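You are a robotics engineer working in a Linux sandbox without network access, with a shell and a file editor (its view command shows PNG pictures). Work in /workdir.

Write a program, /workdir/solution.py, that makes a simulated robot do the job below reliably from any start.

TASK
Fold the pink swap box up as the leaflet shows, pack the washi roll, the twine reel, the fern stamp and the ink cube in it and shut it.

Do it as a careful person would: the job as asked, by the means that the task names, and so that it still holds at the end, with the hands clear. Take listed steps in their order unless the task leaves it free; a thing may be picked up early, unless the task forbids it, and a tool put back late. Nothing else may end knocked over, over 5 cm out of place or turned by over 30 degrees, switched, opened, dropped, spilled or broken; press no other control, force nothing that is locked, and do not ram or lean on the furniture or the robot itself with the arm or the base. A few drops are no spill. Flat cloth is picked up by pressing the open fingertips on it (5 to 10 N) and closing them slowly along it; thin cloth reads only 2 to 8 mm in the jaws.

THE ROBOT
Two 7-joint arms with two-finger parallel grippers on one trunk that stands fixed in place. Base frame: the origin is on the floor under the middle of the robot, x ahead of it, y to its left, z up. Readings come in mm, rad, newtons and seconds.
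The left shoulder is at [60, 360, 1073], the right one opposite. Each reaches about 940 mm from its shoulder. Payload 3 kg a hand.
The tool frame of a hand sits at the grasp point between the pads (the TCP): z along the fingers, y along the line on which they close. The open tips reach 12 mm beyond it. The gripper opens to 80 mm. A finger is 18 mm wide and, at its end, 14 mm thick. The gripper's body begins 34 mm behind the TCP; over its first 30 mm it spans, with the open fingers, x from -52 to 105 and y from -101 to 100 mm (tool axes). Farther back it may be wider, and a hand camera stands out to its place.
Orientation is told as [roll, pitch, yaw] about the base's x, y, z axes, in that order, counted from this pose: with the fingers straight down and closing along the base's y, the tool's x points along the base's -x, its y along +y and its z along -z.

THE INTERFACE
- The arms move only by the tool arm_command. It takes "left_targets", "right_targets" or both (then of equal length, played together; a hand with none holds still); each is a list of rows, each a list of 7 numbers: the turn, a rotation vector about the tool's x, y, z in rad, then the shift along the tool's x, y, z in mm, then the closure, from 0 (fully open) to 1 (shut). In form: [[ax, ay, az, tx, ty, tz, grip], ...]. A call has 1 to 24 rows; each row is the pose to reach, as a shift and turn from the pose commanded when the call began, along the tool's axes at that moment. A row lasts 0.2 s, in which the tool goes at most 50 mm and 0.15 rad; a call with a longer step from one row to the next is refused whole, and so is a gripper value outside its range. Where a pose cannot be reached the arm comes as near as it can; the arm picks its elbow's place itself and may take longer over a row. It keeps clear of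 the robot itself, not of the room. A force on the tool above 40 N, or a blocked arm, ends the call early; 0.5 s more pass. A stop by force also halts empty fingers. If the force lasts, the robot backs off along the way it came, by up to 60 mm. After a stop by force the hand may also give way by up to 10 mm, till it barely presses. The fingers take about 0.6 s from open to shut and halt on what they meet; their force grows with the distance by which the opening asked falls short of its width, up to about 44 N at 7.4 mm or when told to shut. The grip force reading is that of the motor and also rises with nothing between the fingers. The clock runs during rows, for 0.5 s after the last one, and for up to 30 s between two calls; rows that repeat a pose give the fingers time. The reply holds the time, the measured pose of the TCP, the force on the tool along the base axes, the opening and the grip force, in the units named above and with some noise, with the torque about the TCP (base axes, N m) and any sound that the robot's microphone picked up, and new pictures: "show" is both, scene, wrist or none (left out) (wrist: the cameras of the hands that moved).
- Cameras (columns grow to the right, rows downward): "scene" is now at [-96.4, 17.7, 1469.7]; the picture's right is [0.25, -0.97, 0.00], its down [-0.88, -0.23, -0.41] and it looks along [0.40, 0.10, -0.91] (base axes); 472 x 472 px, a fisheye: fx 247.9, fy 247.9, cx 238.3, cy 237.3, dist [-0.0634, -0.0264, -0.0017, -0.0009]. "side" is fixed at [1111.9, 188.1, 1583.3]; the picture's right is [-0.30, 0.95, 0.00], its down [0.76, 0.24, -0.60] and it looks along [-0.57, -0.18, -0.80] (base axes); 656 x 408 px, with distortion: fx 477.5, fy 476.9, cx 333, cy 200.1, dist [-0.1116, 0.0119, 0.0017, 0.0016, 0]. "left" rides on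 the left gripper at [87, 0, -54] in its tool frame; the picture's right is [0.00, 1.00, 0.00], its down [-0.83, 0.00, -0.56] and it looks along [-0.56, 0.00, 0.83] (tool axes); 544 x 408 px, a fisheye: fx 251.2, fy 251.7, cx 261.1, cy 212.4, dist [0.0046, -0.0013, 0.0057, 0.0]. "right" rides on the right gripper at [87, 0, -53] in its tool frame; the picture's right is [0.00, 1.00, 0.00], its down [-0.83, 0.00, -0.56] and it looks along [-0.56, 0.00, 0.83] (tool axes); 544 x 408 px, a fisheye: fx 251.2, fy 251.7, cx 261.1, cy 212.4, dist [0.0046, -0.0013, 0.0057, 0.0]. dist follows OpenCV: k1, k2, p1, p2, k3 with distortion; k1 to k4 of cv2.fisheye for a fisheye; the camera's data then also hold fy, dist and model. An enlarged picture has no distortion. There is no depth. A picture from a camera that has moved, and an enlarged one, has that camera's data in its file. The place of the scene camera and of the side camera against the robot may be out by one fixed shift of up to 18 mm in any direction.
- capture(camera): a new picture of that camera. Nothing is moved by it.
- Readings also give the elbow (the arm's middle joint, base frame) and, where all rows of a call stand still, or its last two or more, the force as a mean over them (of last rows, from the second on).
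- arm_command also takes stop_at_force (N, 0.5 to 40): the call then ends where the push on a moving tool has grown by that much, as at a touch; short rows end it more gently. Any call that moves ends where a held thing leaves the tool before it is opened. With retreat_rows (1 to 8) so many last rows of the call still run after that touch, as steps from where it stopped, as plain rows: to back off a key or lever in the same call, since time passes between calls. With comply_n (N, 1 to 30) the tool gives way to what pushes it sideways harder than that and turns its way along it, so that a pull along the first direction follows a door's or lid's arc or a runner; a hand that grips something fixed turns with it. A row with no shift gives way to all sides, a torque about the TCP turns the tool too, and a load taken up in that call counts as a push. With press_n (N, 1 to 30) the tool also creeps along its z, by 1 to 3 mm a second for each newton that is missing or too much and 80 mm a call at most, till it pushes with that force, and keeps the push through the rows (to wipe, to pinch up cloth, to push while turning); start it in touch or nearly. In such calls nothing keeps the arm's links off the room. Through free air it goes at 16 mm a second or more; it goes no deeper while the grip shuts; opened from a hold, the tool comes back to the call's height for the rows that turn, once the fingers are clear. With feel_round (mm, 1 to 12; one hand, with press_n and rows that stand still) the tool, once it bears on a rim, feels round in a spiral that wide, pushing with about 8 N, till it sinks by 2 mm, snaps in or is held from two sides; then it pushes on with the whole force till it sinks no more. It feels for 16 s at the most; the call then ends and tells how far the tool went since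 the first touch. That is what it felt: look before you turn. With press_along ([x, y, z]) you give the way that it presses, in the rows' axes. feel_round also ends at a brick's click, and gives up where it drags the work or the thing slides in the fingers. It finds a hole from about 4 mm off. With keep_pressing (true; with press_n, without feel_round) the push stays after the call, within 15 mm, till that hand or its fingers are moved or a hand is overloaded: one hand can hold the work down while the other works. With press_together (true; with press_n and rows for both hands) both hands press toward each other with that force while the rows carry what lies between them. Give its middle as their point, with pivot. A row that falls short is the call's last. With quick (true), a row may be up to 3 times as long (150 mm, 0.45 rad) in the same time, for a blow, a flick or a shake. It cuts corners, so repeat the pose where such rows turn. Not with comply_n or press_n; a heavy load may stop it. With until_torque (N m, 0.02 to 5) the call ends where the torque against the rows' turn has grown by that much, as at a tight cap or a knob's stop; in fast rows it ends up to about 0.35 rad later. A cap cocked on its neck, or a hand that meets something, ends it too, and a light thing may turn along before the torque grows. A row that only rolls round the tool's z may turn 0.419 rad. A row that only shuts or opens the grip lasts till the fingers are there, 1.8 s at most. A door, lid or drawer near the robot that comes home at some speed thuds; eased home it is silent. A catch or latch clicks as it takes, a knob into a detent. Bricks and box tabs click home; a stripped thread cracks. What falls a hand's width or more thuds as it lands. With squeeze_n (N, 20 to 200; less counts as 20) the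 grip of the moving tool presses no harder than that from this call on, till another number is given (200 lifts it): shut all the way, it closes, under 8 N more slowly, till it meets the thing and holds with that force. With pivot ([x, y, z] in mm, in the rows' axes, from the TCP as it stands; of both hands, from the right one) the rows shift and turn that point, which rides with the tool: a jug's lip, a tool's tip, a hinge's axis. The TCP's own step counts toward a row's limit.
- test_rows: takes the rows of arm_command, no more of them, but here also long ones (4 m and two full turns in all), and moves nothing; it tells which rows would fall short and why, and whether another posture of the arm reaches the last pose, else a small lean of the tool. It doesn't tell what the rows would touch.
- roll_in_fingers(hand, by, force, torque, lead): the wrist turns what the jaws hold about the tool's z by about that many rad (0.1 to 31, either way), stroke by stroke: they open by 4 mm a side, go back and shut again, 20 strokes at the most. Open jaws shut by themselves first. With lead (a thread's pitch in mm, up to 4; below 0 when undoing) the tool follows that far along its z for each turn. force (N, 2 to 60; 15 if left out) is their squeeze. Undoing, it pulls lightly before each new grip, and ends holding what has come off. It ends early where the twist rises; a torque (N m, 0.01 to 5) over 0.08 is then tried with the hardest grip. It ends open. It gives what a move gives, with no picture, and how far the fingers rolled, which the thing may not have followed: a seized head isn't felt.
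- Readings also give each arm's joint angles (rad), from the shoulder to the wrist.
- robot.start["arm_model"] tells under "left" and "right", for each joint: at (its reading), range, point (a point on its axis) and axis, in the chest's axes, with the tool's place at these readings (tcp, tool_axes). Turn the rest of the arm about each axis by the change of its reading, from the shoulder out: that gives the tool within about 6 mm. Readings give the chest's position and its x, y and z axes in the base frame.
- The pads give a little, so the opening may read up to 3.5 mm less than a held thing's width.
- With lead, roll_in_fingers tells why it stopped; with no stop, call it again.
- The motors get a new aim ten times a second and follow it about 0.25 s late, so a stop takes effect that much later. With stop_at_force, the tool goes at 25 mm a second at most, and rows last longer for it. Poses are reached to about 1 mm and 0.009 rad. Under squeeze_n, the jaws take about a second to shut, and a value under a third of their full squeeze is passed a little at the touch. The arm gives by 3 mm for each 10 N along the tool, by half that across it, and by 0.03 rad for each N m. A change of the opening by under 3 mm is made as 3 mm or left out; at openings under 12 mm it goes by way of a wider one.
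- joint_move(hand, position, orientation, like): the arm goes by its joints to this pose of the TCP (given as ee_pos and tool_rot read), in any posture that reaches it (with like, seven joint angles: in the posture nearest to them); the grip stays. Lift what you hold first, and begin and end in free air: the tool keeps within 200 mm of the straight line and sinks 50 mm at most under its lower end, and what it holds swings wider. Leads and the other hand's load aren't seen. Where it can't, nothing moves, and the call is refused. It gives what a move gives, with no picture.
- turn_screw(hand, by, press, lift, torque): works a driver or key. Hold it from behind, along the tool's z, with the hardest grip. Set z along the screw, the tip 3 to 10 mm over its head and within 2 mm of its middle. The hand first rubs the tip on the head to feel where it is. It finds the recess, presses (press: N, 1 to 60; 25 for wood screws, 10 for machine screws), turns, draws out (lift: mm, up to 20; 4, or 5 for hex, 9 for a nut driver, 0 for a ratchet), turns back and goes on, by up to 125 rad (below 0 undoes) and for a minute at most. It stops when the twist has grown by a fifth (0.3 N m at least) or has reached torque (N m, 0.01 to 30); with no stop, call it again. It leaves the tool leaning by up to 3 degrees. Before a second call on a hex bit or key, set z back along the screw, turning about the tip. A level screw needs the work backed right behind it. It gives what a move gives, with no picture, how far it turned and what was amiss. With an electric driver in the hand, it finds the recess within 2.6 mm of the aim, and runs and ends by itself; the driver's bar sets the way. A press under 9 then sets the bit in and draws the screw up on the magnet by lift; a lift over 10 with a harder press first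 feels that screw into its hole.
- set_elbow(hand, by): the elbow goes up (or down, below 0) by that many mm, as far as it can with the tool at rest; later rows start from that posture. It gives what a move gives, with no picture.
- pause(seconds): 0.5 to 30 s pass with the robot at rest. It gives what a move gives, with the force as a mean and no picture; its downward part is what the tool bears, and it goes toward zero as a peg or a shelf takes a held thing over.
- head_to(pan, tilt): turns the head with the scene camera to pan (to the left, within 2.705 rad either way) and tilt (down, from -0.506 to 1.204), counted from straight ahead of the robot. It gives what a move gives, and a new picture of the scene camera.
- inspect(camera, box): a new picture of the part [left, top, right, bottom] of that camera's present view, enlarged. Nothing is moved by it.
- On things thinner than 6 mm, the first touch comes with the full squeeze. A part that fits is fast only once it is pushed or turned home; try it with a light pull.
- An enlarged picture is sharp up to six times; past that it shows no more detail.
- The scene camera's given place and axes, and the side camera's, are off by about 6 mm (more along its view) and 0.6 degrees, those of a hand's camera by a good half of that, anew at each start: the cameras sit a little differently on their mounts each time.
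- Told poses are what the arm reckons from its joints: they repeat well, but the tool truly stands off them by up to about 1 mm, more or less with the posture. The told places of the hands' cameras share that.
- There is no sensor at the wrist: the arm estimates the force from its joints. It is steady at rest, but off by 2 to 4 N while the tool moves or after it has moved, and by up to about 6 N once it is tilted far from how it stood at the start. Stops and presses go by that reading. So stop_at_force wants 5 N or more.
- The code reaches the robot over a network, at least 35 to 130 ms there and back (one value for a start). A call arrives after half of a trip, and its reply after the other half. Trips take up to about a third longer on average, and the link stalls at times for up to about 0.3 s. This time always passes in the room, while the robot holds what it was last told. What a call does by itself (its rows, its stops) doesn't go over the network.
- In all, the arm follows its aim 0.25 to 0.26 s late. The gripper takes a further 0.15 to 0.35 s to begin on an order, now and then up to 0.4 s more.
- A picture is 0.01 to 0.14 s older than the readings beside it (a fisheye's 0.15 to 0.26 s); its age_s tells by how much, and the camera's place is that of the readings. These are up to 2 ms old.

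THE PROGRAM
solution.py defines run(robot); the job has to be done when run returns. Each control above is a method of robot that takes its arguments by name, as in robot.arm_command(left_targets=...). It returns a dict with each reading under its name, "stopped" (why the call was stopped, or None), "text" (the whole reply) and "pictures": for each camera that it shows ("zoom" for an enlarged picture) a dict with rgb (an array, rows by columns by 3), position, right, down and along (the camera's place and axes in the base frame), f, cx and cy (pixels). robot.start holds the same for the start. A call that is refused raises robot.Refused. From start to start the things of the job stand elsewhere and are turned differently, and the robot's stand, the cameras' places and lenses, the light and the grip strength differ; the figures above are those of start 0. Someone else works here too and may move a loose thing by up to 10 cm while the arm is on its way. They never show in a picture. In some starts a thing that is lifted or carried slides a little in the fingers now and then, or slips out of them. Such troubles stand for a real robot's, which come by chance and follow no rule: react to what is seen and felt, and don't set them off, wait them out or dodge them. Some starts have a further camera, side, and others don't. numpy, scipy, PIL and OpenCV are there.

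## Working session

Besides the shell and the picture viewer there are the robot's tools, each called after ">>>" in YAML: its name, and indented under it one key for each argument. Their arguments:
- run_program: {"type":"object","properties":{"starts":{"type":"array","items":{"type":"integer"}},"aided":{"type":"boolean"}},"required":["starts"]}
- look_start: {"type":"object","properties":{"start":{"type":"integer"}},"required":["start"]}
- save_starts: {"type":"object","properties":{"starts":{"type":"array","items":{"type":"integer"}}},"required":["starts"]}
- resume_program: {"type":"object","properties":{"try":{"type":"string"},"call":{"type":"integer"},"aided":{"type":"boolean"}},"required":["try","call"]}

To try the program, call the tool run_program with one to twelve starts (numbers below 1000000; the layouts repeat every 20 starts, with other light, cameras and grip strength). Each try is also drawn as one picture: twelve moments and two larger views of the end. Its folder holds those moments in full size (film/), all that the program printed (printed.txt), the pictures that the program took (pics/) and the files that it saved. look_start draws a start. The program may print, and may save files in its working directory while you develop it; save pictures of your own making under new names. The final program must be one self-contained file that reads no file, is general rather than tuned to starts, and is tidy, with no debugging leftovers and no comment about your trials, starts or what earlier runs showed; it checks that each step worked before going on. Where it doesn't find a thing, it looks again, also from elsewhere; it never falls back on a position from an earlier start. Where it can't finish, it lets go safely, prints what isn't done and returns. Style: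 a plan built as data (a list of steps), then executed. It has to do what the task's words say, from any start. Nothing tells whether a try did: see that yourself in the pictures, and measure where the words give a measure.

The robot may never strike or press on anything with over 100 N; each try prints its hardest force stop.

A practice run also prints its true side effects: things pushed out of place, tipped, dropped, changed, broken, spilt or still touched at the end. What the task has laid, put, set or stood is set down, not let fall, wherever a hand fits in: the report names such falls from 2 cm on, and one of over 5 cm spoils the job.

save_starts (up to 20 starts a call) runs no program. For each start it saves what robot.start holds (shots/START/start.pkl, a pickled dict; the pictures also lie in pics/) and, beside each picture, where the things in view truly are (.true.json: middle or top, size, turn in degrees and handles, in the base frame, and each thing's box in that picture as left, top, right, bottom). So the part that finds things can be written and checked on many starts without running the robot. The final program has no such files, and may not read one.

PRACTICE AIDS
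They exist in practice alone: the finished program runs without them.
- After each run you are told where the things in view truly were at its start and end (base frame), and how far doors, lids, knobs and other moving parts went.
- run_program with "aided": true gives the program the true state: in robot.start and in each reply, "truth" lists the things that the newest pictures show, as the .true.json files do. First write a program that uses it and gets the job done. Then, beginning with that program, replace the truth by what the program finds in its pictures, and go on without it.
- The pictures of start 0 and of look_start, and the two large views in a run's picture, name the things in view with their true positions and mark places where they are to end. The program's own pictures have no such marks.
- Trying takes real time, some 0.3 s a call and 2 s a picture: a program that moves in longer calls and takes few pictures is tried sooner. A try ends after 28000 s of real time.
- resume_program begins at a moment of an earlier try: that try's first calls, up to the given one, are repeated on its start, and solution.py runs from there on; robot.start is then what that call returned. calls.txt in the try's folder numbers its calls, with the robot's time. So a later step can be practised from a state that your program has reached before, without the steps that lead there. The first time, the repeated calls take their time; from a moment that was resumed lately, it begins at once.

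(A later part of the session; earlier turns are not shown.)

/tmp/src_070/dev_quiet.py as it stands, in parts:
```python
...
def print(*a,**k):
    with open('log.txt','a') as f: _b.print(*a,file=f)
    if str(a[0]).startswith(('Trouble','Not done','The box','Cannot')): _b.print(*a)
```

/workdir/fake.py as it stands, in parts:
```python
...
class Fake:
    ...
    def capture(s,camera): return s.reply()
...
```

View /workdir/my/ends070.png

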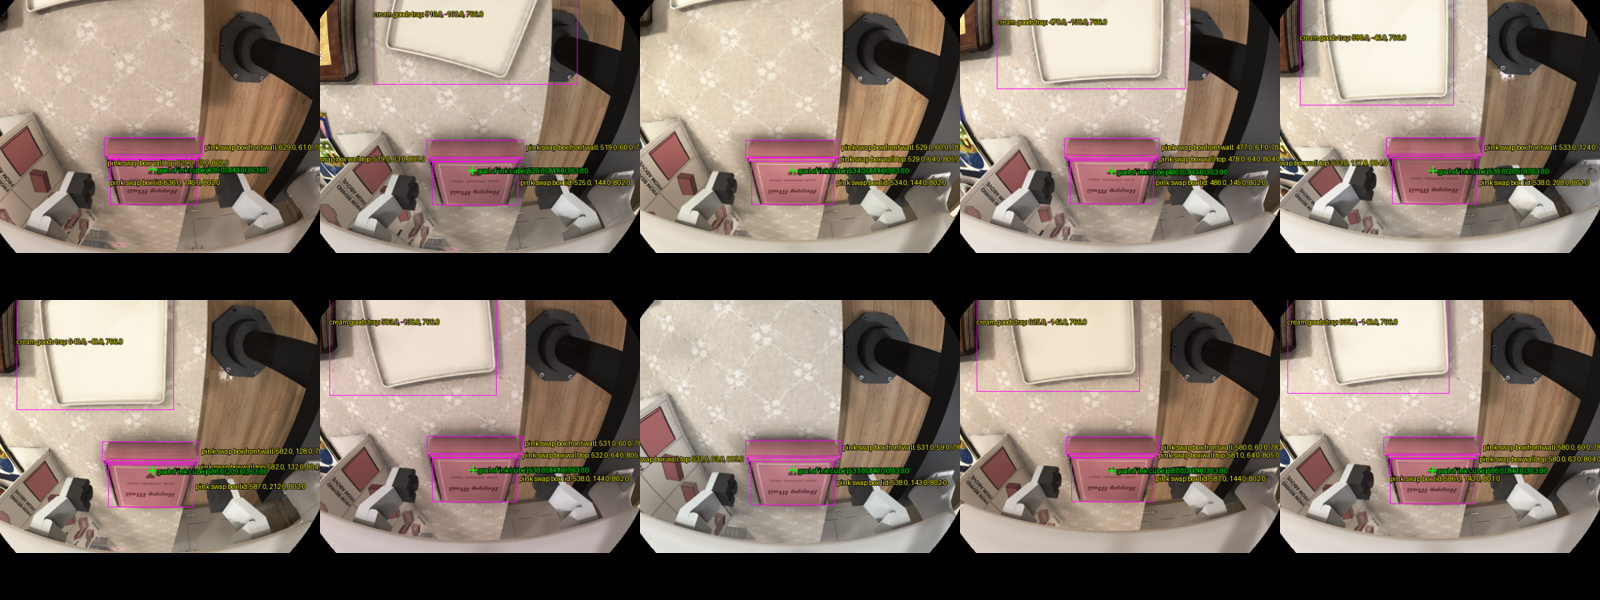

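```bash
cd /workdir; awk '$2>497 && $2<570' runs/070_start1007/calls.txt | awk '{printf "%s:%s:%s  ",$1,$2,substr($4,1,4)} END{print ""}'; cat mkd.sh mkf.sh; cat mkr.py | head -40
```

```text
285:497.1:arm_  286:498.9:arm_  287:500.1:arm_  288:501.1:arm_  289:502.8:arm_  290:505.2:arm_  291:506.7:join  292:506.7:capt  293:506.8:capt  294:506.9:insp  295:513.9:arm_  296:515.1:arm_  297:516.6:arm_  298:517.8:arm_  299:517.9:insp  300:519.3:arm_  301:520.9:arm_  302:522.9:arm_  303:524.5:arm_  304:527.2:arm_  305:530.8:arm_  306:532.6:arm_  307:534.4:arm_  308:536.2:arm_  309:537.0:arm_  310:538.7:arm_  311:540.1:arm_  312:541.5:arm_  313:543.4:arm_  314:544.5:arm_  315:546.1:arm_  316:547.9:arm_  317:549.7:arm_  318:551.3:arm_  319:554.8:arm_  320:556.4:join  321:556.4:capt  322:556.5:capt  323:556.6:insp  324:562.6:arm_  325:563.7:arm_  326:563.8:insp  327:565.0:arm_  328:566.8:arm_  329:568.0:arm_  330:569.1:arm_  
#!/bin/bash
# development build
cat src/1_head.py src/2_arms.py src/3_model.py src/4a_view.py src/4c_goods.py src/4b_sight.py src/5_job.py src/6_plan.py src/dev_tail.py src/dev_log.py src/dev_quiet.py "$@" > solution.py && python3 -m py_compile solution.py
#!/bin/bash
# final build
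cat src/1_head.py src/2_arms.py src/3_model.py src/4a_view.py src/4c_goods.py src/4b_sight.py src/5_job.py src/6_plan.py > solution.py && python3 -m py_compile solution.py
#!/usr/bin/env python3
"""mkr.py RUN vNN 'step words' [watch function names] -> dev build that resumes at a step with the state of that look"""
import sys,glob,pickle,subprocess,re,numpy as np
run,v,step=sys.argv[1:4]; watch=sys.argv[4:]
d=pickle.load(open(glob.glob(f'runs/{run}/{v}_*.pkl')[0],'rb'))
log=open(f'runs/{run}/log.txt').read()
e=re.search(r'edge (\S+) (\S+)',log); t=re.search(r'tray_end (\S+)',log)
spots={}
for f in sorted(glob.glob(f'runs/{run}/v*.pkl')):
    if f.split('/')[-1][:3]>v: break
    for k,x in pickle.load(open(f,'rb'))['truth'].items():
        if k in('washi roll','twine reel','fern stamp','ink cube'): spots[k]=([*x['centre'][:2],763.5],x['yaw'])
open('/tmp/dev_resume.py','w').write(f'''
WATCH={watch!r}
_m2=Arms.move
def m2(self,paths,*a,**k):
    import traceback
    fr=[f for f in traceback.extract_stack()[:-1] if f.name not in('go','move','fly','jaws','bear','rise','press')][-1]
    try: return _m2(self,paths,*a,**k)
    finally:
        if fr.name in WATCH:
            cam=CAM[0]
            F=things(self.robot.capture(camera=cam)); 
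            T={{TN[k]:v['now'] for k,v in F.items() if k in TN}}; tp=true_place(F) if 'pink swap box' in F else None
            TRACE[-1]=TRACE[-1].replace(' m2:',' '+fr.name+':')+'\\n        '+str(None if tp is None else tp-CUR[0].sight.place)+' '+' '.join(f'{{k.replace(" ","_")}}={{v:.0f}}' for k,v in T.items() if k in SHOW)
            open('trace.txt','w').write('\\n'.join(TRACE))
Arms.move=m2
CAM=['scene']; SHOW=('back wall','lid','tuck','far wing','near wing','far side','near side','front wall')
def run(robot):
    job=Job(robot); s=job.sight
    s.table={float(d['table'])}; s.place=vec(*{[float(x) for x in d['place']]}); s.angles={ {k:float(x) for k,x in d['angles'].items()} }
    s.mounts={{k:vec(*v) for k,v in { {k:[float(y) for y in x] for k,x in d['mounts'].items()} }.items()}}
    s.edge_point=vec({e.group(1)},150); s.edge_yaw={e.group(2)}; s.tray_end={t.group(1)}
    s.spots={{k:Spot(vec(*p),y) for k,(p,y) in {spots!r}.items()}}
    s.window=[0,0,400,400]
    view=View(robot.capture(camera='scene')['pictures']['scene'],'scene',np.zeros(6))
    place=vec(*{[float(x) for x in pickle.load(open(glob.glob(f'runs/{run}/v01_*.pkl')[0],'rb'))['p0']]})
    corners = view.project(np.array([(place[0] + x, y, 750) for x in (-290, 170) for y in (min(place[1], 60) - 200, max(place[1], 200) + 340)]))
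    s.window = [int(v) for corner in (corners.min(axis=0), corners.max(axis=0)) for v in np.clip(corner, 0, view.rgb.shape[1::-1])]
    job.arms.clicks=2; job.seated=True
```

```bash
cd /workdir; cat > solution.py <<'E'
def run(robot):
    s=robot.start
    print(s.get('text','')[:1100]); print('stopped:',s.get('stopped'))
    robot.capture(camera='left'); robot.capture(camera='right')
E
```

```text
(no output)
```

>>> resume_program:
  try: "runs/070_start1007"
  call: 314

```text
start 1007: the program ran to its end; ended at 545 s after 2 calls; force stops 1, the hardest at 40 N; side effects: swap box front is still touched; swap box inner is still touched; swap box back is still touched; picture: runs/071_start1007/film.png
truly, at the start (base frame, mm): pink swap box middle [541.0, 128.0, 761.0], turned 6.0 degrees; washi roll middle [585.0, -123.0, 774.0], turned -105.0 degrees; pink swap box inside top [541.0, 130.0, 763.0], turned 6.0 degrees; twine reel middle [564.0, -200.0, 779.0], turned -105.0 degrees; fern stamp middle [508.0, -102.0, 775.0], turned -101.0 degrees; ink cube middle [487.0, -179.0, 774.0], turned -110.0 degrees; box leaflet middle [757.0, 256.0, 883.0], turned -91.0 degrees; cream goods tray middle [536.0, -151.0, 766.0], turned -105.0 degrees; pink swap box right side middle [636.0, 138.0, 761.0], turned to 0.0 degrees (shut 90.0, open 0.0); pink swap box right back ear middle [626.0, 237.0, 761.0], turned to 0.0 degrees (shut 90.0, open 0.0); journal cover middle [782.0, -235.0, 799.0], turned to -0.0 degrees (shut 0.0, open 192.0); pink swap box back wall middle [531.0, 228.0, 761.0], turned to -0.0 degrees (shut 90.0, open 0.0); pink swap box right front ear middle [647.0, 36.0, 761.0], turned to -0.0 degrees (shut 90.0, open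 0.0); brown junk journal middle [788.0, -242.0, 779.0], turned -102.0 degrees; pink swap box right lid wing middle [606.0, 335.0, 761.0], turned to 0.0 degrees (shut 90.0, open 0.0); pink swap box front wall middle [551.0, 28.0, 761.0], turned to -0.0 degrees (shut 90.0, open 0.0)
truly, at the end (base frame, mm): pink swap box middle [449.0, 170.0, 762.0], turned -2.0 degrees; washi roll middle [585.0, -123.0, 774.0], turned -105.0 degrees; pink swap box inside top [449.0, 172.0, 763.0], turned -2.0 degrees; twine reel middle [564.0, -200.0, 779.0], turned -105.0 degrees; fern stamp middle [508.0, -102.0, 775.0], turned -101.0 degrees; ink cube middle [487.0, -179.0, 774.0], turned -110.0 degrees; pink swap box inner wall middle [447.0, 97.0, 785.0], turned to 106.3 degrees (shut 90.0, open 0.0); pink swap box front wall middle [447.0, 91.0, 784.0], turned to 89.8 degrees (shut 90.0, open 0.0); pink swap box wall top middle [447.0, 94.0, 806.0], turned to 74.0 degrees (shut 90.0, open 0.0); pink swap box back wall middle [453.0, 271.0, 761.0], turned to 0.1 degrees (shut 90.0, open 0.0); pink swap box right front ear middle [494.0, 93.0, 784.0], turned to 89.6 degrees (shut 90.0, open 0.0); pink swap box right back ear middle [502.0, 246.0, 784.0], turned to 86.9 degrees (shut 90.0, open 0.0); pink swap box left front ear middle [399.0, 96.0, 784.0], turned to 89.6 degrees (shut 90.0, open 0.0); pink swap box left back ear middle [402.0, 250.0, 784.0], turned to 85.1 degrees (shut 90.0, open 0.0); pink swap box lid middle [456.0, 366.0, 761.0], turned to 0.0 degrees (shut 90.0, open 0.0); pink swap box right side middle [524.0, 168.0, 783.0], turned to 88.4 degrees (shut 90.0, open 0.0)
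truly, parts that move: pink swap box right side turns from 90 (shut) to 0 (open) degrees: 0 at the start, 0 to 139.3 on the way, 88.4 at the end; pink swap box right back ear turns from 90 (shut) to 0 (open) degrees: 0 at the start, -10.2 to 151.9 on the way, 86.9 at the end; journal cover turns from 0 (shut) to 192 (open) degrees: -0 at the start, -0 to -0 on the way, -0 at the end; pink swap box back wall turns from 90 (shut) to 0 (open) degrees: -0 at the start, -1.1 to 1.3 on the way, 0.1 at the end; pink swap box right front ear turns from 90 (shut) to 0 (open) degrees: -0 at the start, -10.3 to 151.1 on the way, 89.6 at the end; pink swap box right lid wing turns from 90 (shut) to 0 (open) degrees: 0 at the start, 0 to 0.4 on the way, 0.4 at the end; pink swap box front wall turns from 90 (shut) to 0 (open) degrees: -0 at the start, -0 to 90.2 on the way, 89.8 at the end; pink swap box inner wall turns from 90 (shut) to 0 (open) degrees: 0 at the start, 0 to 106.3 on the way, 106.3 at the end
t: 544.5
left_ee_pos: [466.3, 277.7, 777.9]
left_tool_rot: [-0.002, -0.436, -1.599]
left_contact_force: [-0.1, 0.4, -0.4]
left_mean force: [-4.09, -0.46, 16.14]
left_wrist_torque: [0.22, 0.08, 0.04]
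left_width: 59.9
left_grasp_force: 0.3
left_joint angles: [0.117, 0.332, 0.045, 2.545, 1.141, 0.464, -2.525]
left_elbow: [239.2, 334.8, 1344.9]
right_ee_pos: [449.6, 94.1, 793.0]
right_tool_rot: [0.0, 0.0, 3.108]
right_contact_force: [0.2, -1.2, 0.4]
right_mean force: [0.44, 2.73, 0.51]
right_wrist_torque: [0.11, 0.16, -0.06]
right_width: 9.2
right_grasp_force: 26.8
right_joint angles: [1.042, 0.6, -0.173, 2.016, 0.192, 0.539, -2.375]
right_elbow: [196.0, -154.9, 1288.0]
right joints allow a turn about the tool's z of: [5.061, -1.92]
chest position: [-0.0, 0.0, 1073.0]
chest axes: [[1.0, 0.0, 0.0], [0.0, 1.0, 0.0], [0.0, 0.0, 1.0]]
head pan, tilt: [0.201, 0.948]
stops so far: 1, the hardest at 40 N
stopped in row 4 (left hand): the force on the tool passed its limit at 40 N (the readings are from after the stop); the commanded pose is now the measured one
stopped: stopped in row 4 (left hand): the force on the tool passed its limit at 40 N (the readings are from after the stop); the commanded pose is now the measured one
```

>>> resume_program:
  try: "runs/070_start1007"
  call: 313

```text
start 1007: the program ran to its end; ended at 544 s after 2 calls; force stops 0; side effects: swap box front is still touched; swap box inner is still touched; swap box back is still touched; picture: runs/072_start1007/film.png
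truly, at the start (base frame, mm): pink swap box middle [541.0, 128.0, 761.0], turned 6.0 degrees; washi roll middle [585.0, -123.0, 774.0], turned -105.0 degrees; pink swap box inside top [541.0, 130.0, 763.0], turned 6.0 degrees; twine reel middle [564.0, -200.0, 779.0], turned -105.0 degrees; fern stamp middle [508.0, -102.0, 775.0], turned -101.0 degrees; ink cube middle [487.0, -179.0, 774.0], turned -110.0 degrees; box leaflet middle [757.0, 256.0, 883.0], turned -91.0 degrees; cream goods tray middle [536.0, -151.0, 766.0], turned -105.0 degrees; pink swap box right side middle [636.0, 138.0, 761.0], turned to 0.0 degrees (shut 90.0, open 0.0); pink swap box right back ear middle [626.0, 237.0, 761.0], turned to 0.0 degrees (shut 90.0, open 0.0); journal cover middle [782.0, -235.0, 799.0], turned to -0.0 degrees (shut 0.0, open 192.0); pink swap box back wall middle [531.0, 228.0, 761.0], turned to -0.0 degrees (shut 90.0, open 0.0); pink swap box right front ear middle [647.0, 36.0, 761.0], turned to -0.0 degrees (shut 90.0, open 0.0); brown junk journal middle [788.0, -242.0, 779.0], turned -102.0 degrees; pink swap box right lid wing middle [606.0, 335.0, 761.0], turned to 0.0 degrees (shut 90.0, open 0.0); pink swap box front wall middle [551.0, 28.0, 761.0], turned to -0.0 degrees (shut 90.0, open 0.0)
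truly, at the end (base frame, mm): pink swap box middle [449.0, 171.0, 763.0], turned -2.0 degrees; washi roll middle [585.0, -123.0, 774.0], turned -105.0 degrees; pink swap box inside top [449.0, 172.0, 765.0], turned -2.0 degrees; twine reel middle [564.0, -200.0, 779.0], turned -105.0 degrees; fern stamp middle [508.0, -102.0, 775.0], turned -101.0 degrees; ink cube middle [487.0, -179.0, 774.0], turned -110.0 degrees; pink swap box inner wall middle [447.0, 103.0, 788.0], turned to 85.8 degrees (shut 90.0, open 0.0); pink swap box front wall middle [446.0, 92.0, 787.0], turned to 88.6 degrees (shut 90.0, open 0.0); pink swap box wall top middle [447.0, 95.0, 809.0], turned to 80.6 degrees (shut 90.0, open 0.0); pink swap box back wall middle [452.0, 271.0, 761.0], turned to 1.3 degrees (shut 90.0, open 0.0); pink swap box right front ear middle [494.0, 94.0, 787.0], turned to 89.5 degrees (shut 90.0, open 0.0); pink swap box right back ear middle [502.0, 247.0, 784.0], turned to 86.9 degrees (shut 90.0, open 0.0); pink swap box left front ear middle [399.0, 97.0, 787.0], turned to 89.5 degrees (shut 90.0, open 0.0); pink swap box left back ear middle [401.0, 251.0, 784.0], turned to 85.1 degrees (shut 90.0, open 0.0); pink swap box lid middle [455.0, 367.0, 762.0], turned to 0.0 degrees (shut 90.0, open 0.0); pink swap box right side middle [524.0, 169.0, 785.0], turned to 88.4 degrees (shut 90.0, open 0.0)
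truly, parts that move: pink swap box right side turns from 90 (shut) to 0 (open) degrees: 0 at the start, 0 to 139.3 on the way, 88.4 at the end; pink swap box right back ear turns from 90 (shut) to 0 (open) degrees: 0 at the start, -10.2 to 151.9 on the way, 86.9 at the end; journal cover turns from 0 (shut) to 192 (open) degrees: -0 at the start, -0 to -0 on the way, -0 at the end; pink swap box back wall turns from 90 (shut) to 0 (open) degrees: -0 at the start, -1.1 to 1.3 on the way, 1.3 at the end; pink swap box right front ear turns from 90 (shut) to 0 (open) degrees: -0 at the start, -10.3 to 151.1 on the way, 89.5 at the end; pink swap box right lid wing turns from 90 (shut) to 0 (open) degrees: 0 at the start, 0 to 0.4 on the way, 0.4 at the end; pink swap box front wall turns from 90 (shut) to 0 (open) degrees: -0 at the start, -0 to 90.2 on the way, 88.6 at the end; pink swap box inner wall turns from 90 (shut) to 0 (open) degrees: 0 at the start, 0 to 85.8 on the way, 85.8 at the end
t: 543.4
left_ee_pos: [466.1, 278.1, 777.5]
left_tool_rot: [0.0, -0.438, -1.6]
left_contact_force: [-4.6, -0.5, 15.0]
left_mean force: [-4.48, -0.57, 15.02]
left_still pressing with: 15
left_wrist_torque: [0.2, -0.06, -0.08]
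left_width: 59.9
left_grasp_force: 0.1
left_joint angles: [0.117, 0.333, 0.044, 2.545, 1.143, 0.464, -2.529]
left_elbow: [240.2, 334.8, 1344.9]
right_ee_pos: [449.2, 97.7, 795.4]
right_tool_rot: [-0.012, 0.002, 3.108]
right_contact_force: [-0.2, 4.0, 1.5]
right_mean force: [0.61, 4.43, 1.55]
right_wrist_torque: [0.45, -0.09, -0.18]
right_width: 15.2
right_grasp_force: 20.7
right_joint angles: [1.04, 0.599, -0.169, 2.014, 0.201, 0.532, -2.381]
right_elbow: [196.0, -155.9, 1288.0]
right joints allow a turn about the tool's z of: [5.061, -1.92]
chest position: [-0.3, -0.1, 1073.0]
chest axes: [[1.0, 0.0, 0.0003], [0.0, 1.0, 0.0001], [-0.0003, -0.0001, 1.0]]
head pan, tilt: [0.201, 0.948]
stopped: None
```

```bash
cd /workdir; ./mkf.sh; cmp solution.py /tmp/solution_070.py && echo restored
```

```text
restored
```

```bash
cd /workdir; cmp solution.py /tmp/solution_070.py && wc -l solution.py; grep -n -i -E "truth|open\(|pickle|debug|todo|start [0-9]|trial run|earlier run|aided" solution.py; awk 'length>120' solution.py | wc -l; python3 -m pyflakes solution.py 2>&1 | head; sed -n 1,45p solution.py
```

```text
1675 solution.py
0
python3.13: No module named pyflakes
"""Folds the pink swap box as its leaflet shows, packs the four goods in it and shuts it.

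Lengths are in mm and angles in degrees. Most places are given in the box frame: its origin lies on
the table under the middle of the box's floor, x points to the far side, y to the lid and z up.
"""
import re
from dataclasses import dataclass, field
from functools import partial
from typing import Callable, NamedTuple, Optional

import cv2
import numpy as np
from scipy.optimize import least_squares
from scipy.spatial.transform import Rotation

HANDS = ('left', 'right')
OTHER = {'left': 'right', 'right': 'left'}
UP = np.array([0.0, 0.0, 1.0])


class Trouble(Exception):
    """Something did not go as planned; the step may be tried again."""


def vec(*values):
    return np.array(values, float)


def sin(degrees):
    return np.sin(np.radians(degrees))


def cos(degrees):
    return np.cos(np.radians(degrees))


def turn(x=0.0, y=0.0, z=0.0):
    """The matrix of a rotation vector in degrees."""
    return cv2.Rodrigues(np.radians(vec(x, y, z)))[0]


def wrap(angle, middle=0.0, period=360.0):
    """The like of the angle that lies nearest to the middle."""
    return (angle - middle + period / 2) % period + middle - period / 2
```

>>> run_program:
  starts: [20400,31521,42642,53763,64884,75905,86026,97147,108268,219389]

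```text
start 20400: the program ran to its end; ended at 1071 s after 636 calls; force stops 0; side effects: none; picture: runs/073_start20400/film.png
truly, at the start (base frame, mm): pink swap box middle [646.0, 144.0, 761.0], turned -1.0 degrees; washi roll middle [679.0, -223.0, 774.0], turned -100.0 degrees; pink swap box inside top [646.0, 146.0, 763.0], turned -1.0 degrees; twine reel middle [665.0, -301.0, 779.0], turned -100.0 degrees; fern stamp middle [601.0, -209.0, 775.0], turned -96.0 degrees; ink cube middle [587.0, -287.0, 774.0], turned -105.0 degrees; pink swap box left side middle [551.0, 145.0, 761.0], turned to 0.0 degrees (shut 90.0, open 0.0); pink swap box left front ear middle [550.0, 42.0, 761.0], turned to -0.0 degrees (shut 90.0, open 0.0); pink swap box left back ear middle [552.0, 245.0, 761.0], turned to 0.0 degrees (shut 90.0, open 0.0); cream goods tray middle [633.0, -255.0, 766.0], turned -100.0 degrees; pink swap box front wall middle [645.0, 43.0, 761.0], turned to -0.0 degrees (shut 90.0, open 0.0); pink swap box back wall middle [647.0, 245.0, 761.0], turned to -0.0 degrees (shut 90.0, open 0.0); pink swap box wall top middle [645.0, 19.0, 761.0], turned to 0.0 degrees (shut 90.0, open 0.0); pink swap box inner wall middle [645.0, -6.0, 761.0], turned to 0.0 degrees (shut 90.0, open 0.0); pink swap box left lid wing middle [563.0, 344.0, 761.0], turned to 0.0 degrees (shut 90.0, open 0.0); pink swap box right side middle [742.0, 143.0, 761.0], turned to 0.0 degrees (shut 90.0, open 0.0)
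truly, at the end (base frame, mm): pink swap box middle [586.0, 135.0, 761.0], turned -4.0 degrees; washi roll middle [560.0, 175.0, 773.0], turned -40.0 degrees; pink swap box inside top [586.0, 137.0, 763.0], turned -4.0 degrees; twine reel middle [618.0, 171.0, 778.0], turned -170.0 degrees; fern stamp middle [613.0, 108.0, 774.0], turned 176.0 degrees; ink cube middle [554.0, 114.0, 773.0], turned 176.0 degrees; pink swap box wall top middle [580.0, 59.0, 804.0], turned to 91.4 degrees (shut 90.0, open 0.0); pink swap box front wall middle [580.0, 56.0, 783.0], turned to 89.3 degrees (shut 90.0, open 0.0); pink swap box inner wall middle [580.0, 63.0, 783.0], turned to 87.6 degrees (shut 90.0, open 0.0); pink swap box left front ear middle [533.0, 63.0, 783.0], turned to 89.5 degrees (shut 90.0, open 0.0); pink swap box right front ear middle [627.0, 56.0, 783.0], turned to 89.5 degrees (shut 90.0, open 0.0); pink swap box lid flap middle [581.0, 69.0, 781.0], turned to 95.5 degrees (shut 90.0, open 0.0); pink swap box lid middle [586.0, 140.0, 801.0], turned to 92.1 degrees (shut 90.0, open 0.0); pink swap box back wall middle [592.0, 214.0, 783.0], turned to 90.6 degrees (shut 90.0, open 0.0); pink swap box left back ear middle [542.0, 214.0, 783.0], turned to 90.0 degrees (shut 90.0, open 0.0); pink swap box right back ear middle [641.0, 207.0, 783.0], turned to 90.0 degrees (shut 90.0, open 0.0)
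truly, parts that move: pink swap box left side turns from 90 (shut) to 0 (open) degrees: 0 at the start, 0 to 139.9 on the way, 89.4 at the end; pink swap box left front ear turns from 90 (shut) to 0 (open) degrees: -0 at the start, -11.5 to 150 on the way, 89.5 at the end; pink swap box left back ear turns from 90 (shut) to 0 (open) degrees: 0 at the start, -11.5 to 153.3 on the way, 90 at the end; pink swap box front wall turns from 90 (shut) to 0 (open) degrees: -0 at the start, -0 to 90.8 on the way, 89.3 at the end; pink swap box back wall turns from 90 (shut) to 0 (open) degrees: -0 at the start, -1.1 to 90.6 on the way, 90.6 at the end; pink swap box wall top turns from 90 (shut) to 0 (open) degrees: 0 at the start, 0 to 98.5 on the way, 91.4 at the end; pink swap box inner wall turns from 90 (shut) to 0 (open) degrees: 0 at the start, 0 to 105.9 on the way, 87.6 at the end; pink swap box left lid wing turns from 90 (shut) to 0 (open) degrees: 0 at the start, 0 to 106.7 on the way, 87.4 at the end
The box is folded, packed and shut.

start 31521: the program ran to its end; ended at 1146 s after 676 calls; force stops 0; side effects: none; picture: runs/073_start31521/film.png
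truly, at the start (base frame, mm): pink swap box middle [557.0, 241.0, 761.0], turned 14.0 degrees; washi roll middle [585.0, -164.0, 774.0], turned -177.0 degrees; pink swap box inside top [557.0, 243.0, 763.0], turned 14.0 degrees; twine reel middle [505.0, -168.0, 779.0], turned -177.0 degrees; fern stamp middle [581.0, -84.0, 775.0], turned -173.0 degrees; ink cube middle [501.0, -88.0, 774.0], turned 178.0 degrees; cream goods tray middle [543.0, -126.0, 766.0], turned -177.0 degrees; pink swap box left side middle [464.0, 218.0, 761.0], turned to 0.0 degrees (shut 90.0, open 0.0); pink swap box left back ear middle [440.0, 315.0, 761.0], turned to 0.0 degrees (shut 90.0, open 0.0); pink swap box back wall middle [533.0, 339.0, 761.0], turned to -0.0 degrees (shut 90.0, open 0.0); journal cover middle [782.0, -185.0, 799.0], turned to -0.0 degrees (shut 0.0, open 192.0); brown junk journal middle [788.0, -192.0, 779.0], turned -102.0 degrees; pink swap box left front ear middle [489.0, 118.0, 761.0], turned to -0.0 degrees (shut 90.0, open 0.0); pink swap box front wall middle [581.0, 143.0, 761.0], turned to -0.0 degrees (shut 90.0, open 0.0); box leaflet middle [765.0, 300.0, 883.0], turned -90.0 degrees; pink swap box right side middle [650.0, 264.0, 761.0], turned to 0.0 degrees (shut 90.0, open 0.0)
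truly, at the end (base frame, mm): pink swap box middle [524.0, 139.0, 761.0], turned -5.0 degrees; washi roll middle [499.0, 179.0, 773.0], turned -118.0 degrees; pink swap box inside top [525.0, 140.0, 763.0], turned -5.0 degrees; twine reel middle [557.0, 174.0, 778.0], turned 112.0 degrees; fern stamp middle [552.0, 110.0, 774.0], turned 175.0 degrees; ink cube middle [492.0, 119.0, 773.0], turned 84.0 degrees; pink swap box wall top middle [518.0, 63.0, 805.0], turned to 89.8 degrees (shut 90.0, open 0.0); pink swap box front wall middle [517.0, 60.0, 783.0], turned to 89.3 degrees (shut 90.0, open 0.0); pink swap box inner wall middle [518.0, 67.0, 783.0], turned to 89.2 degrees (shut 90.0, open 0.0); pink swap box lid flap middle [518.0, 72.0, 783.0], turned to 97.2 degrees (shut 90.0, open 0.0); pink swap box right front ear middle [565.0, 59.0, 783.0], turned to 89.5 degrees (shut 90.0, open 0.0); pink swap box left front ear middle [471.0, 67.0, 783.0], turned to 89.5 degrees (shut 90.0, open 0.0); cream goods tray middle [543.0, -126.0, 766.0], turned -177.0 degrees; pink swap box lid middle [525.0, 143.0, 802.0], turned to 91.3 degrees (shut 90.0, open 0.0); pink swap box back wall middle [531.0, 217.0, 783.0], turned to 90.6 degrees (shut 90.0, open 0.0); pink swap box left back ear middle [481.0, 219.0, 783.0], turned to 90.0 degrees (shut 90.0, open 0.0)
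truly, parts that move: pink swap box left side turns from 90 (shut) to 0 (open) degrees: 0 at the start, 0 to 141.1 on the way, 89.2 at the end; pink swap box left back ear turns from 90 (shut) to 0 (open) degrees: 0 at the start, -14 to 153.2 on the way, 90 at the end; pink swap box back wall turns from 90 (shut) to 0 (open) degrees: -0 at the start, -1 to 90.6 on the way, 90.6 at the end; journal cover turns from 0 (shut) to 192 (open) degrees: -0 at the start, -0 to -0 on the way, -0 at the end; pink swap box left front ear turns from 90 (shut) to 0 (open) degrees: -0 at the start, -14 to 151.6 on the way, 89.5 at the end; pink swap box front wall turns from 90 (shut) to 0 (open) degrees: -0 at the start, -0 to 90.8 on the way, 89.3 at the end; pink swap box right side turns from 90 (shut) to 0 (open) degrees: 0 at the start, 0 to 140.4 on the way, 89.2 at the end; pink swap box inner wall turns from 90 (shut) to 0 (open) degrees: 0 at the start, 0 to 109.6 on the way, 89.2 at the end
The box is folded, packed and shut.

start 42642: the program ran to its end; ended at 1086 s after 671 calls; force stops 0; side effects: none; picture: runs/073_start42642/film.png
truly, at the start (base frame, mm): pink swap box middle [637.0, 154.0, 761.0], turned -6.0 degrees; washi roll middle [589.0, -65.0, 774.0], turned -3.0 degrees; pink swap box inside top [637.0, 155.0, 763.0], turned -6.0 degrees; twine reel middle [669.0, -69.0, 779.0], turned -3.0 degrees; fern stamp middle [585.0, -145.0, 775.0], turned 1.0 degrees; ink cube middle [665.0, -149.0, 774.0], turned -8.0 degrees; pink swap box left back ear middle [553.0, 263.0, 761.0], turned to 0.0 degrees (shut 90.0, open 0.0); pink swap box left side middle [542.0, 164.0, 761.0], turned to 0.0 degrees (shut 90.0, open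 0.0); pink swap box back wall middle [648.0, 254.0, 761.0], turned to -0.0 degrees (shut 90.0, open 0.0); cream goods tray middle [627.0, -107.0, 766.0], turned -3.0 degrees; pink swap box left lid wing middle [573.0, 361.0, 761.0], turned to 0.0 degrees (shut 90.0, open 0.0); pink swap box lid middle [658.0, 349.0, 761.0], turned to 0.0 degrees (shut 90.0, open 0.0); pink swap box left front ear middle [531.0, 61.0, 761.0], turned to -0.0 degrees (shut 90.0, open 0.0); pink swap box right back ear middle [743.0, 243.0, 761.0], turned to 0.0 degrees (shut 90.0, open 0.0); pink swap box front wall middle [627.0, 53.0, 761.0], turned to -0.0 degrees (shut 90.0, open 0.0); pink swap box right side middle [732.0, 143.0, 761.0], turned to 0.0 degrees (shut 90.0, open 0.0)
truly, at the end (base frame, mm): pink swap box middle [583.0, 82.0, 761.0], turned 0.0 degrees; washi roll middle [556.0, 119.0, 773.0], turned 62.0 degrees; pink swap box inside top [583.0, 83.0, 763.0], turned 0.0 degrees; twine reel middle [613.0, 120.0, 778.0], turned -69.0 degrees; fern stamp middle [611.0, 60.0, 774.0], turned 0.0 degrees; ink cube middle [555.0, 72.0, 773.0], turned -90.0 degrees; pink swap box lid flap middle [584.0, 342.0, 823.0], turned to 90.1 degrees (shut 90.0, open 0.0); pink swap box lid middle [584.0, 275.0, 787.0], turned to 6.5 degrees (shut 90.0, open 0.0); pink swap box right lid wing middle [662.0, 274.0, 801.0], turned to 54.9 degrees (shut 90.0, open 0.0); pink swap box left lid wing middle [505.0, 274.0, 801.0], turned to 58.0 degrees (shut 90.0, open 0.0); pink swap box wall top middle [583.0, 6.0, 805.0], turned to 85.0 degrees (shut 90.0, open 0.0); cream goods tray middle [627.0, -107.0, 766.0], turned -3.0 degrees; pink swap box front wall middle [583.0, 2.0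, 783.0], turned to 89.3 degrees (shut 90.0, open 0.0); pink swap box inner wall middle [583.0, 10.0, 784.0], turned to 94.0 degrees (shut 90.0, open 0.0); pink swap box right front ear middle [630.0, 6.0, 783.0], turned to 89.5 degrees (shut 90.0, open 0.0); pink swap box left front ear middle [536.0, 6.0, 783.0], turned to 89.5 degrees (shut 90.0, open 0.0)
truly, parts that move: pink swap box left back ear turns from 90 (shut) to 0 (open) degrees: 0 at the start, -11.9 to 151.9 on the way, 88.8 at the end; pink swap box left side turns from 90 (shut) to 0 (open) degrees: 0 at the start, 0 to 140.1 on the way, 89.1 at the end; pink swap box back wall turns from 90 (shut) to 0 (open) degrees: -0 at the start, -1 to 8.5 on the way, 8.5 at the end; pink swap box left lid wing turns from 90 (shut) to 0 (open) degrees: 0 at the start, 0 to 109 on the way, 58 at the end; pink swap box lid turns from 90 (shut) to 0 (open) degrees: 0 at the start, -0.4 to 34 on the way, 6.5 at the end; pink swap box left front ear turns from 90 (shut) to 0 (open) degrees: -0 at the start, -12 to 151.8 on the way, 89.5 at the end; pink swap box right back ear turns from 90 (shut) to 0 (open) degrees: 0 at the start, -11.3 to 153.1 on the way, 89 at the end; pink swap box front wall turns from 90 (shut) to 0 (open) degrees: -0 at the start, -0 to 91 on the way, 89.3 at the end
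Trouble in "pack the ink cube": stopped in row 2 (right hand): the held thing left the tool; the commanded pose is now the measured one
Trouble in "pack the ink cube": the ink cube does not stay in its place
Trouble in "pack the ink cube": the ink cube does not stay in its place
Trouble in "pack the ink cube": the ink cube does not stay in its place
Trouble in "pack the ink cube": the ink cube does not stay in its place
Trouble in "pack the ink cube": the ink cube does not stay in its place
Not done: pack the ink cube; slide the box into place; press the front wall level again; bring the lid over, wings inside; shut the lid, tuck inside

start 53763: the program ran to its end; ended at 1031 s after 620 calls; force stops 0; side effects: none; picture: runs/073_start53763/film.png
truly, at the start (base frame, mm): pink swap box middle [725.0, 219.0, 761.0], turned -1.0 degrees; washi roll middle [655.0, -88.0, 774.0], turned 4.0 degrees; pink swap box inside top [725.0, 221.0, 763.0], turned -1.0 degrees; twine reel middle [735.0, -82.0, 779.0], turned 4.0 degrees; fern stamp middle [661.0, -168.0, 775.0], turned 8.0 degrees; ink cube middle [741.0, -162.0, 774.0], turned -1.0 degrees; pink swap box left side middle [630.0, 221.0, 761.0], turned to 0.0 degrees (shut 90.0, open 0.0); pink swap box left front ear middle [628.0, 118.0, 761.0], turned to -0.0 degrees (shut 90.0, open 0.0); pink swap box left back ear middle [631.0, 321.0, 761.0], turned to 0.0 degrees (shut 90.0, open 0.0); pink swap box front wall middle [724.0, 119.0, 761.0], turned to -0.0 degrees (shut 90.0, open 0.0); pink swap box wall top middle [723.0, 94.0, 761.0], turned to 0.0 degrees (shut 90.0, open 0.0); pink swap box inner wall middle [723.0, 69.0, 761.0], turned to 0.0 degrees (shut 90.0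, open 0.0); pink swap box back wall middle [727.0, 320.0, 761.0], turned to -0.0 degrees (shut 90.0, open 0.0); cream goods tray middle [698.0, -125.0, 766.0], turned 4.0 degrees; pink swap box right side middle [821.0, 218.0, 761.0], turned to 0.0 degrees (shut 90.0, open 0.0); pink swap box right front ear middle [819.0, 115.0, 761.0], turned to -0.0 degrees (shut 90.0, open 0.0)
truly, at the end (base frame, mm): pink swap box middle [635.0, 139.0, 761.0], turned -3.0 degrees; washi roll middle [609.0, 178.0, 773.0], turned 72.0 degrees; pink swap box inside top [635.0, 141.0, 763.0], turned -3.0 degrees; twine reel middle [667.0, 177.0, 778.0], turned -63.0 degrees; fern stamp middle [663.0, 113.0, 774.0], turned -2.0 degrees; ink cube middle [605.0, 118.0, 773.0], turned -93.0 degrees; pink swap box wall top middle [631.0, 63.0, 805.0], turned to 89.8 degrees (shut 90.0, open 0.0); pink swap box front wall middle [631.0, 60.0, 783.0], turned to 89.3 degrees (shut 90.0, open 0.0); pink swap box inner wall middle [632.0, 67.0, 783.0], turned to 89.3 degrees (shut 90.0, open 0.0); pink swap box right front ear middle [679.0, 61.0, 783.0], turned to 89.5 degrees (shut 90.0, open 0.0); pink swap box lid flap middle [632.0, 73.0, 782.0], turned to 95.7 degrees (shut 90.0, open 0.0); pink swap box left front ear middle [584.0, 66.0, 783.0], turned to 89.5 degrees (shut 90.0, open 0.0); cream goods tray middle [698.0, -125.0, 766.0], turned 4.0 degrees; pink swap box lid middle [635.0, 144.0, 802.0], turned to 91.6 degrees (shut 90.0, open 0.0); pink swap box back wall middle [639.0, 218.0, 783.0], turned to 90.6 degrees (shut 90.0, open 0.0); pink swap box right back ear middle [688.0, 213.0, 783.0], turned to 90.0 degrees (shut 90.0, open 0.0)
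truly, parts that move: pink swap box left side turns from 90 (shut) to 0 (open) degrees: 0 at the start, 0 to 140.3 on the way, 89.3 at the end; pink swap box left front ear turns from 90 (shut) to 0 (open) degrees: -0 at the start, -12.4 to 151.1 on the way, 89.5 at the end; pink swap box left back ear turns from 90 (shut) to 0 (open) degrees: 0 at the start, -12.4 to 151.7 on the way, 90 at the end; pink swap box front wall turns from 90 (shut) to 0 (open) degrees: -0 at the start, -0 to 90.7 on the way, 89.3 at the end; pink swap box wall top turns from 90 (shut) to 0 (open) degrees: 0 at the start, 0 to 98 on the way, 89.8 at the end; pink swap box inner wall turns from 90 (shut) to 0 (open) degrees: 0 at the start, 0 to 109.6 on the way, 89.3 at the end; pink swap box back wall turns from 90 (shut) to 0 (open) degrees: -0 at the start, -1.1 to 90.6 on the way, 90.6 at the end; pink swap box right side turns from 90 (shut) to 0 (open) degrees: 0 at the start, 0 to 138.4 on the way, 89.3 at the end
The box is folded, packed and shut.

start 64884: the program ran to its end; ended at 1067 s after 615 calls; force stops 0; side effects: none; picture: runs/073_start64884/film.png
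truly, at the start (base frame, mm): pink swap box middle [580.0, 232.0, 761.0], turned 25.0 degrees; washi roll middle [595.0, -53.0, 774.0], turned -81.0 degrees; pink swap box inside top [580.0, 234.0, 763.0], turned 25.0 degrees; twine reel middle [608.0, -132.0, 779.0], turned -81.0 degrees; fern stamp middle [516.0, -66.0, 775.0], turned -77.0 degrees; ink cube middle [529.0, -145.0, 774.0], turned -86.0 degrees; box leaflet middle [815.0, 300.0, 883.0], turned -90.0 degrees; pink swap box right side middle [667.0, 273.0, 761.0], turned to -0.0 degrees (shut 90.0, open 0.0); pink swap box right back ear middle [624.0, 363.0, 761.0], turned to 0.0 degrees (shut 90.0, open 0.0); pink swap box back wall middle [538.0, 323.0, 761.0], turned to -0.0 degrees (shut 90.0, open 0.0); pink swap box right front ear middle [710.0, 179.0, 761.0], turned to -0.0 degrees (shut 90.0, open 0.0); pink swap box front wall middle [623.0, 141.0, 761.0], turned to -0.0 degrees (shut 90.0, open 0.0); pink swap box left side middle [494.0, 192.0, 761.0], turned to 0.0 degrees (shut 90.0, open 0.0); pink swap box right lid wing middle [574.0, 449.0, 761.0], turned to 0.0 degrees (shut 90.0, open 0.0); pink swap box left back ear middle [451.0, 282.0, 761.0], turned to 0.0 degrees (shut 90.0, open 0.0); pink swap box wall top middle [634.0, 118.0, 761.0], turned to -0.0 degrees (shut 90.0, open 0.0)
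truly, at the end (base frame, mm): pink swap box middle [538.0, 164.0, 761.0], turned -4.0 degrees; washi roll middle [513.0, 202.0, 773.0], turned -19.0 degrees; pink swap box inside top [538.0, 165.0, 763.0], turned -4.0 degrees; twine reel middle [568.0, 198.0, 778.0], turned -150.0 degrees; fern stamp middle [567.0, 138.0, 774.0], turned -4.0 degrees; ink cube middle [507.0, 142.0, 773.0], turned -4.0 degrees; pink swap box wall top middle [533.0, 88.0, 805.0], turned to 89.7 degrees (shut 90.0, open 0.0); pink swap box front wall middle [533.0, 85.0, 783.0], turned to 89.3 degrees (shut 90.0, open 0.0); pink swap box inner wall middle [533.0, 92.0, 783.0], turned to 89.3 degrees (shut 90.0, open 0.0); pink swap box lid flap middle [534.0, 97.0, 783.0], turned to 94.7 degrees (shut 90.0, open 0.0); pink swap box left front ear middle [486.0, 91.0, 783.0], turned to 89.5 degrees (shut 90.0, open 0.0); pink swap box right front ear middle [580.0, 85.0, 783.0], turned to 89.5 degrees (shut 90.0, open 0.0); cream goods tray middle [562.0, -99.0, 766.0], turned -80.0 degrees; pink swap box lid middle [539.0, 168.0, 802.0], turned to 91.4 degrees (shut 90.0, open 0.0); pink swap box back wall middle [544.0, 243.0, 783.0], turned to 90.6 degrees (shut 90.0, open 0.0); pink swap box left back ear middle [494.0, 243.0, 783.0], turned to 90.0 degrees (shut 90.0, open 0.0)
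truly, parts that move: pink swap box right side turns from 90 (shut) to 0 (open) degrees: -0 at the start, -0 to 139.8 on the way, 89.2 at the end; pink swap box right back ear turns from 90 (shut) to 0 (open) degrees: 0 at the start, -11.4 to 152 on the way, 90 at the end; pink swap box back wall turns from 90 (shut) to 0 (open) degrees: -0 at the start, -1.2 to 90.6 on the way, 90.6 at the end; pink swap box right front ear turns from 90 (shut) to 0 (open) degrees: -0 at the start, -11.4 to 153 on the way, 89.5 at the end; pink swap box front wall turns from 90 (shut) to 0 (open) degrees: -0 at the start, -0 to 90.9 on the way, 89.3 at the end; pink swap box left side turns from 90 (shut) to 0 (open) degrees: 0 at the start, 0 to 140.6 on the way, 89.2 at the end; pink swap box right lid wing turns from 90 (shut) to 0 (open) degrees: 0 at the start, 0 to 99.8 on the way, 87.4 at the end; pink swap box left back ear turns from 90 (shut) to 0 (open) degrees: 0 at the start, -13.1 to 150.2 on the way, 90 at the end
The box is folded, packed and shut.

start 75905: the program ran to its end; ended at 749 s after 457 calls; force stops 0; side effects: none; picture: runs/073_start75905/film.png
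truly, at the start (base frame, mm): pink swap box middle [502.0, 80.0, 761.0], turned -1.0 degrees; washi roll middle [419.0, -237.0, 774.0], turned 30.0 degrees; pink swap box inside top [502.0, 82.0, 763.0], turned -1.0 degrees; twine reel middle [488.0, -197.0, 779.0], turned 30.0 degrees; fern stamp middle [459.0, -307.0, 775.0], turned 34.0 degrees; ink cube middle [528.0, -267.0, 774.0], turned 25.0 degrees; cream goods tray middle [474.0, -252.0, 766.0], turned 30.0 degrees; pink swap box left side middle [406.0, 82.0, 761.0], turned to 0.0 degrees (shut 90.0, open 0.0); pink swap box left front ear middle [404.0, -20.0, 761.0], turned to -0.0 degrees (shut 90.0, open 0.0); pink swap box front wall middle [500.0, -20.0, 761.0], turned to -0.0 degrees (shut 90.0, open 0.0); pink swap box left back ear middle [409.0, 182.0, 761.0], turned to 0.0 degrees (shut 90.0, open 0.0); pink swap box wall top middle [499.0, -45.0, 761.0], turned to 0.0 degrees (shut 90.0, open 0.0); pink swap box inner wall middle [499.0, -70.0, 761.0], turned to 0.0 degrees (shut 90.0, open 0.0); pink swap box back wall middle [504.0, 181.0, 761.0], turned to -0.0 degrees (shut 90.0, open 0.0); journal cover middle [732.0, -285.0, 799.0], turned to -0.0 degrees (shut 0.0, open 192.0); pink swap box right side middle [598.0, 78.0, 761.0], turned to 0.0 degrees (shut 90.0, open 0.0)
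truly, at the end (base frame, mm): pink swap box middle [394.0, 171.0, 762.0], turned -2.0 degrees; washi roll middle [419.0, -237.0, 774.0], turned 30.0 degrees; pink swap box inside top [394.0, 172.0, 763.0], turned -2.0 degrees; twine reel middle [488.0, -197.0, 779.0], turned 30.0 degrees; fern stamp middle [459.0, -307.0, 775.0], turned 34.0 degrees; ink cube middle [528.0, -267.0, 774.0], turned 25.0 degrees; pink swap box wall top middle [391.0, 94.0, 806.0], turned to 70.7 degrees (shut 90.0, open 0.0); pink swap box right lid wing middle [488.0, 366.0, 762.0], turned to 0.2 degrees (shut 90.0, open 0.0); pink swap box front wall middle [391.0, 91.0, 783.0], turned to 89.3 degrees (shut 90.0, open 0.0); pink swap box inner wall middle [392.0, 100.0, 786.0], turned to 103.8 degrees (shut 90.0, open 0.0); pink swap box right front ear middle [439.0, 93.0, 784.0], turned to 89.5 degrees (shut 90.0, open 0.0); pink swap box left front ear middle [344.0, 97.0, 784.0], turned to 89.5 degrees (shut 90.0, open 0.0); pink swap box lid middle [402.0, 367.0, 761.0], turned to 0.1 degrees (shut 90.0, open 0.0); pink swap box lid flap middle [406.0, 458.0, 762.0], turned to 0.0 degrees (shut 90.0, open 0.0); pink swap box right back ear middle [448.0, 245.0, 784.0], turned to 88.4 degrees (shut 90.0, open 0.0); pink swap box back wall middle [398.0, 271.0, 762.0], turned to -0.1 degrees (shut 90.0, open 0.0)
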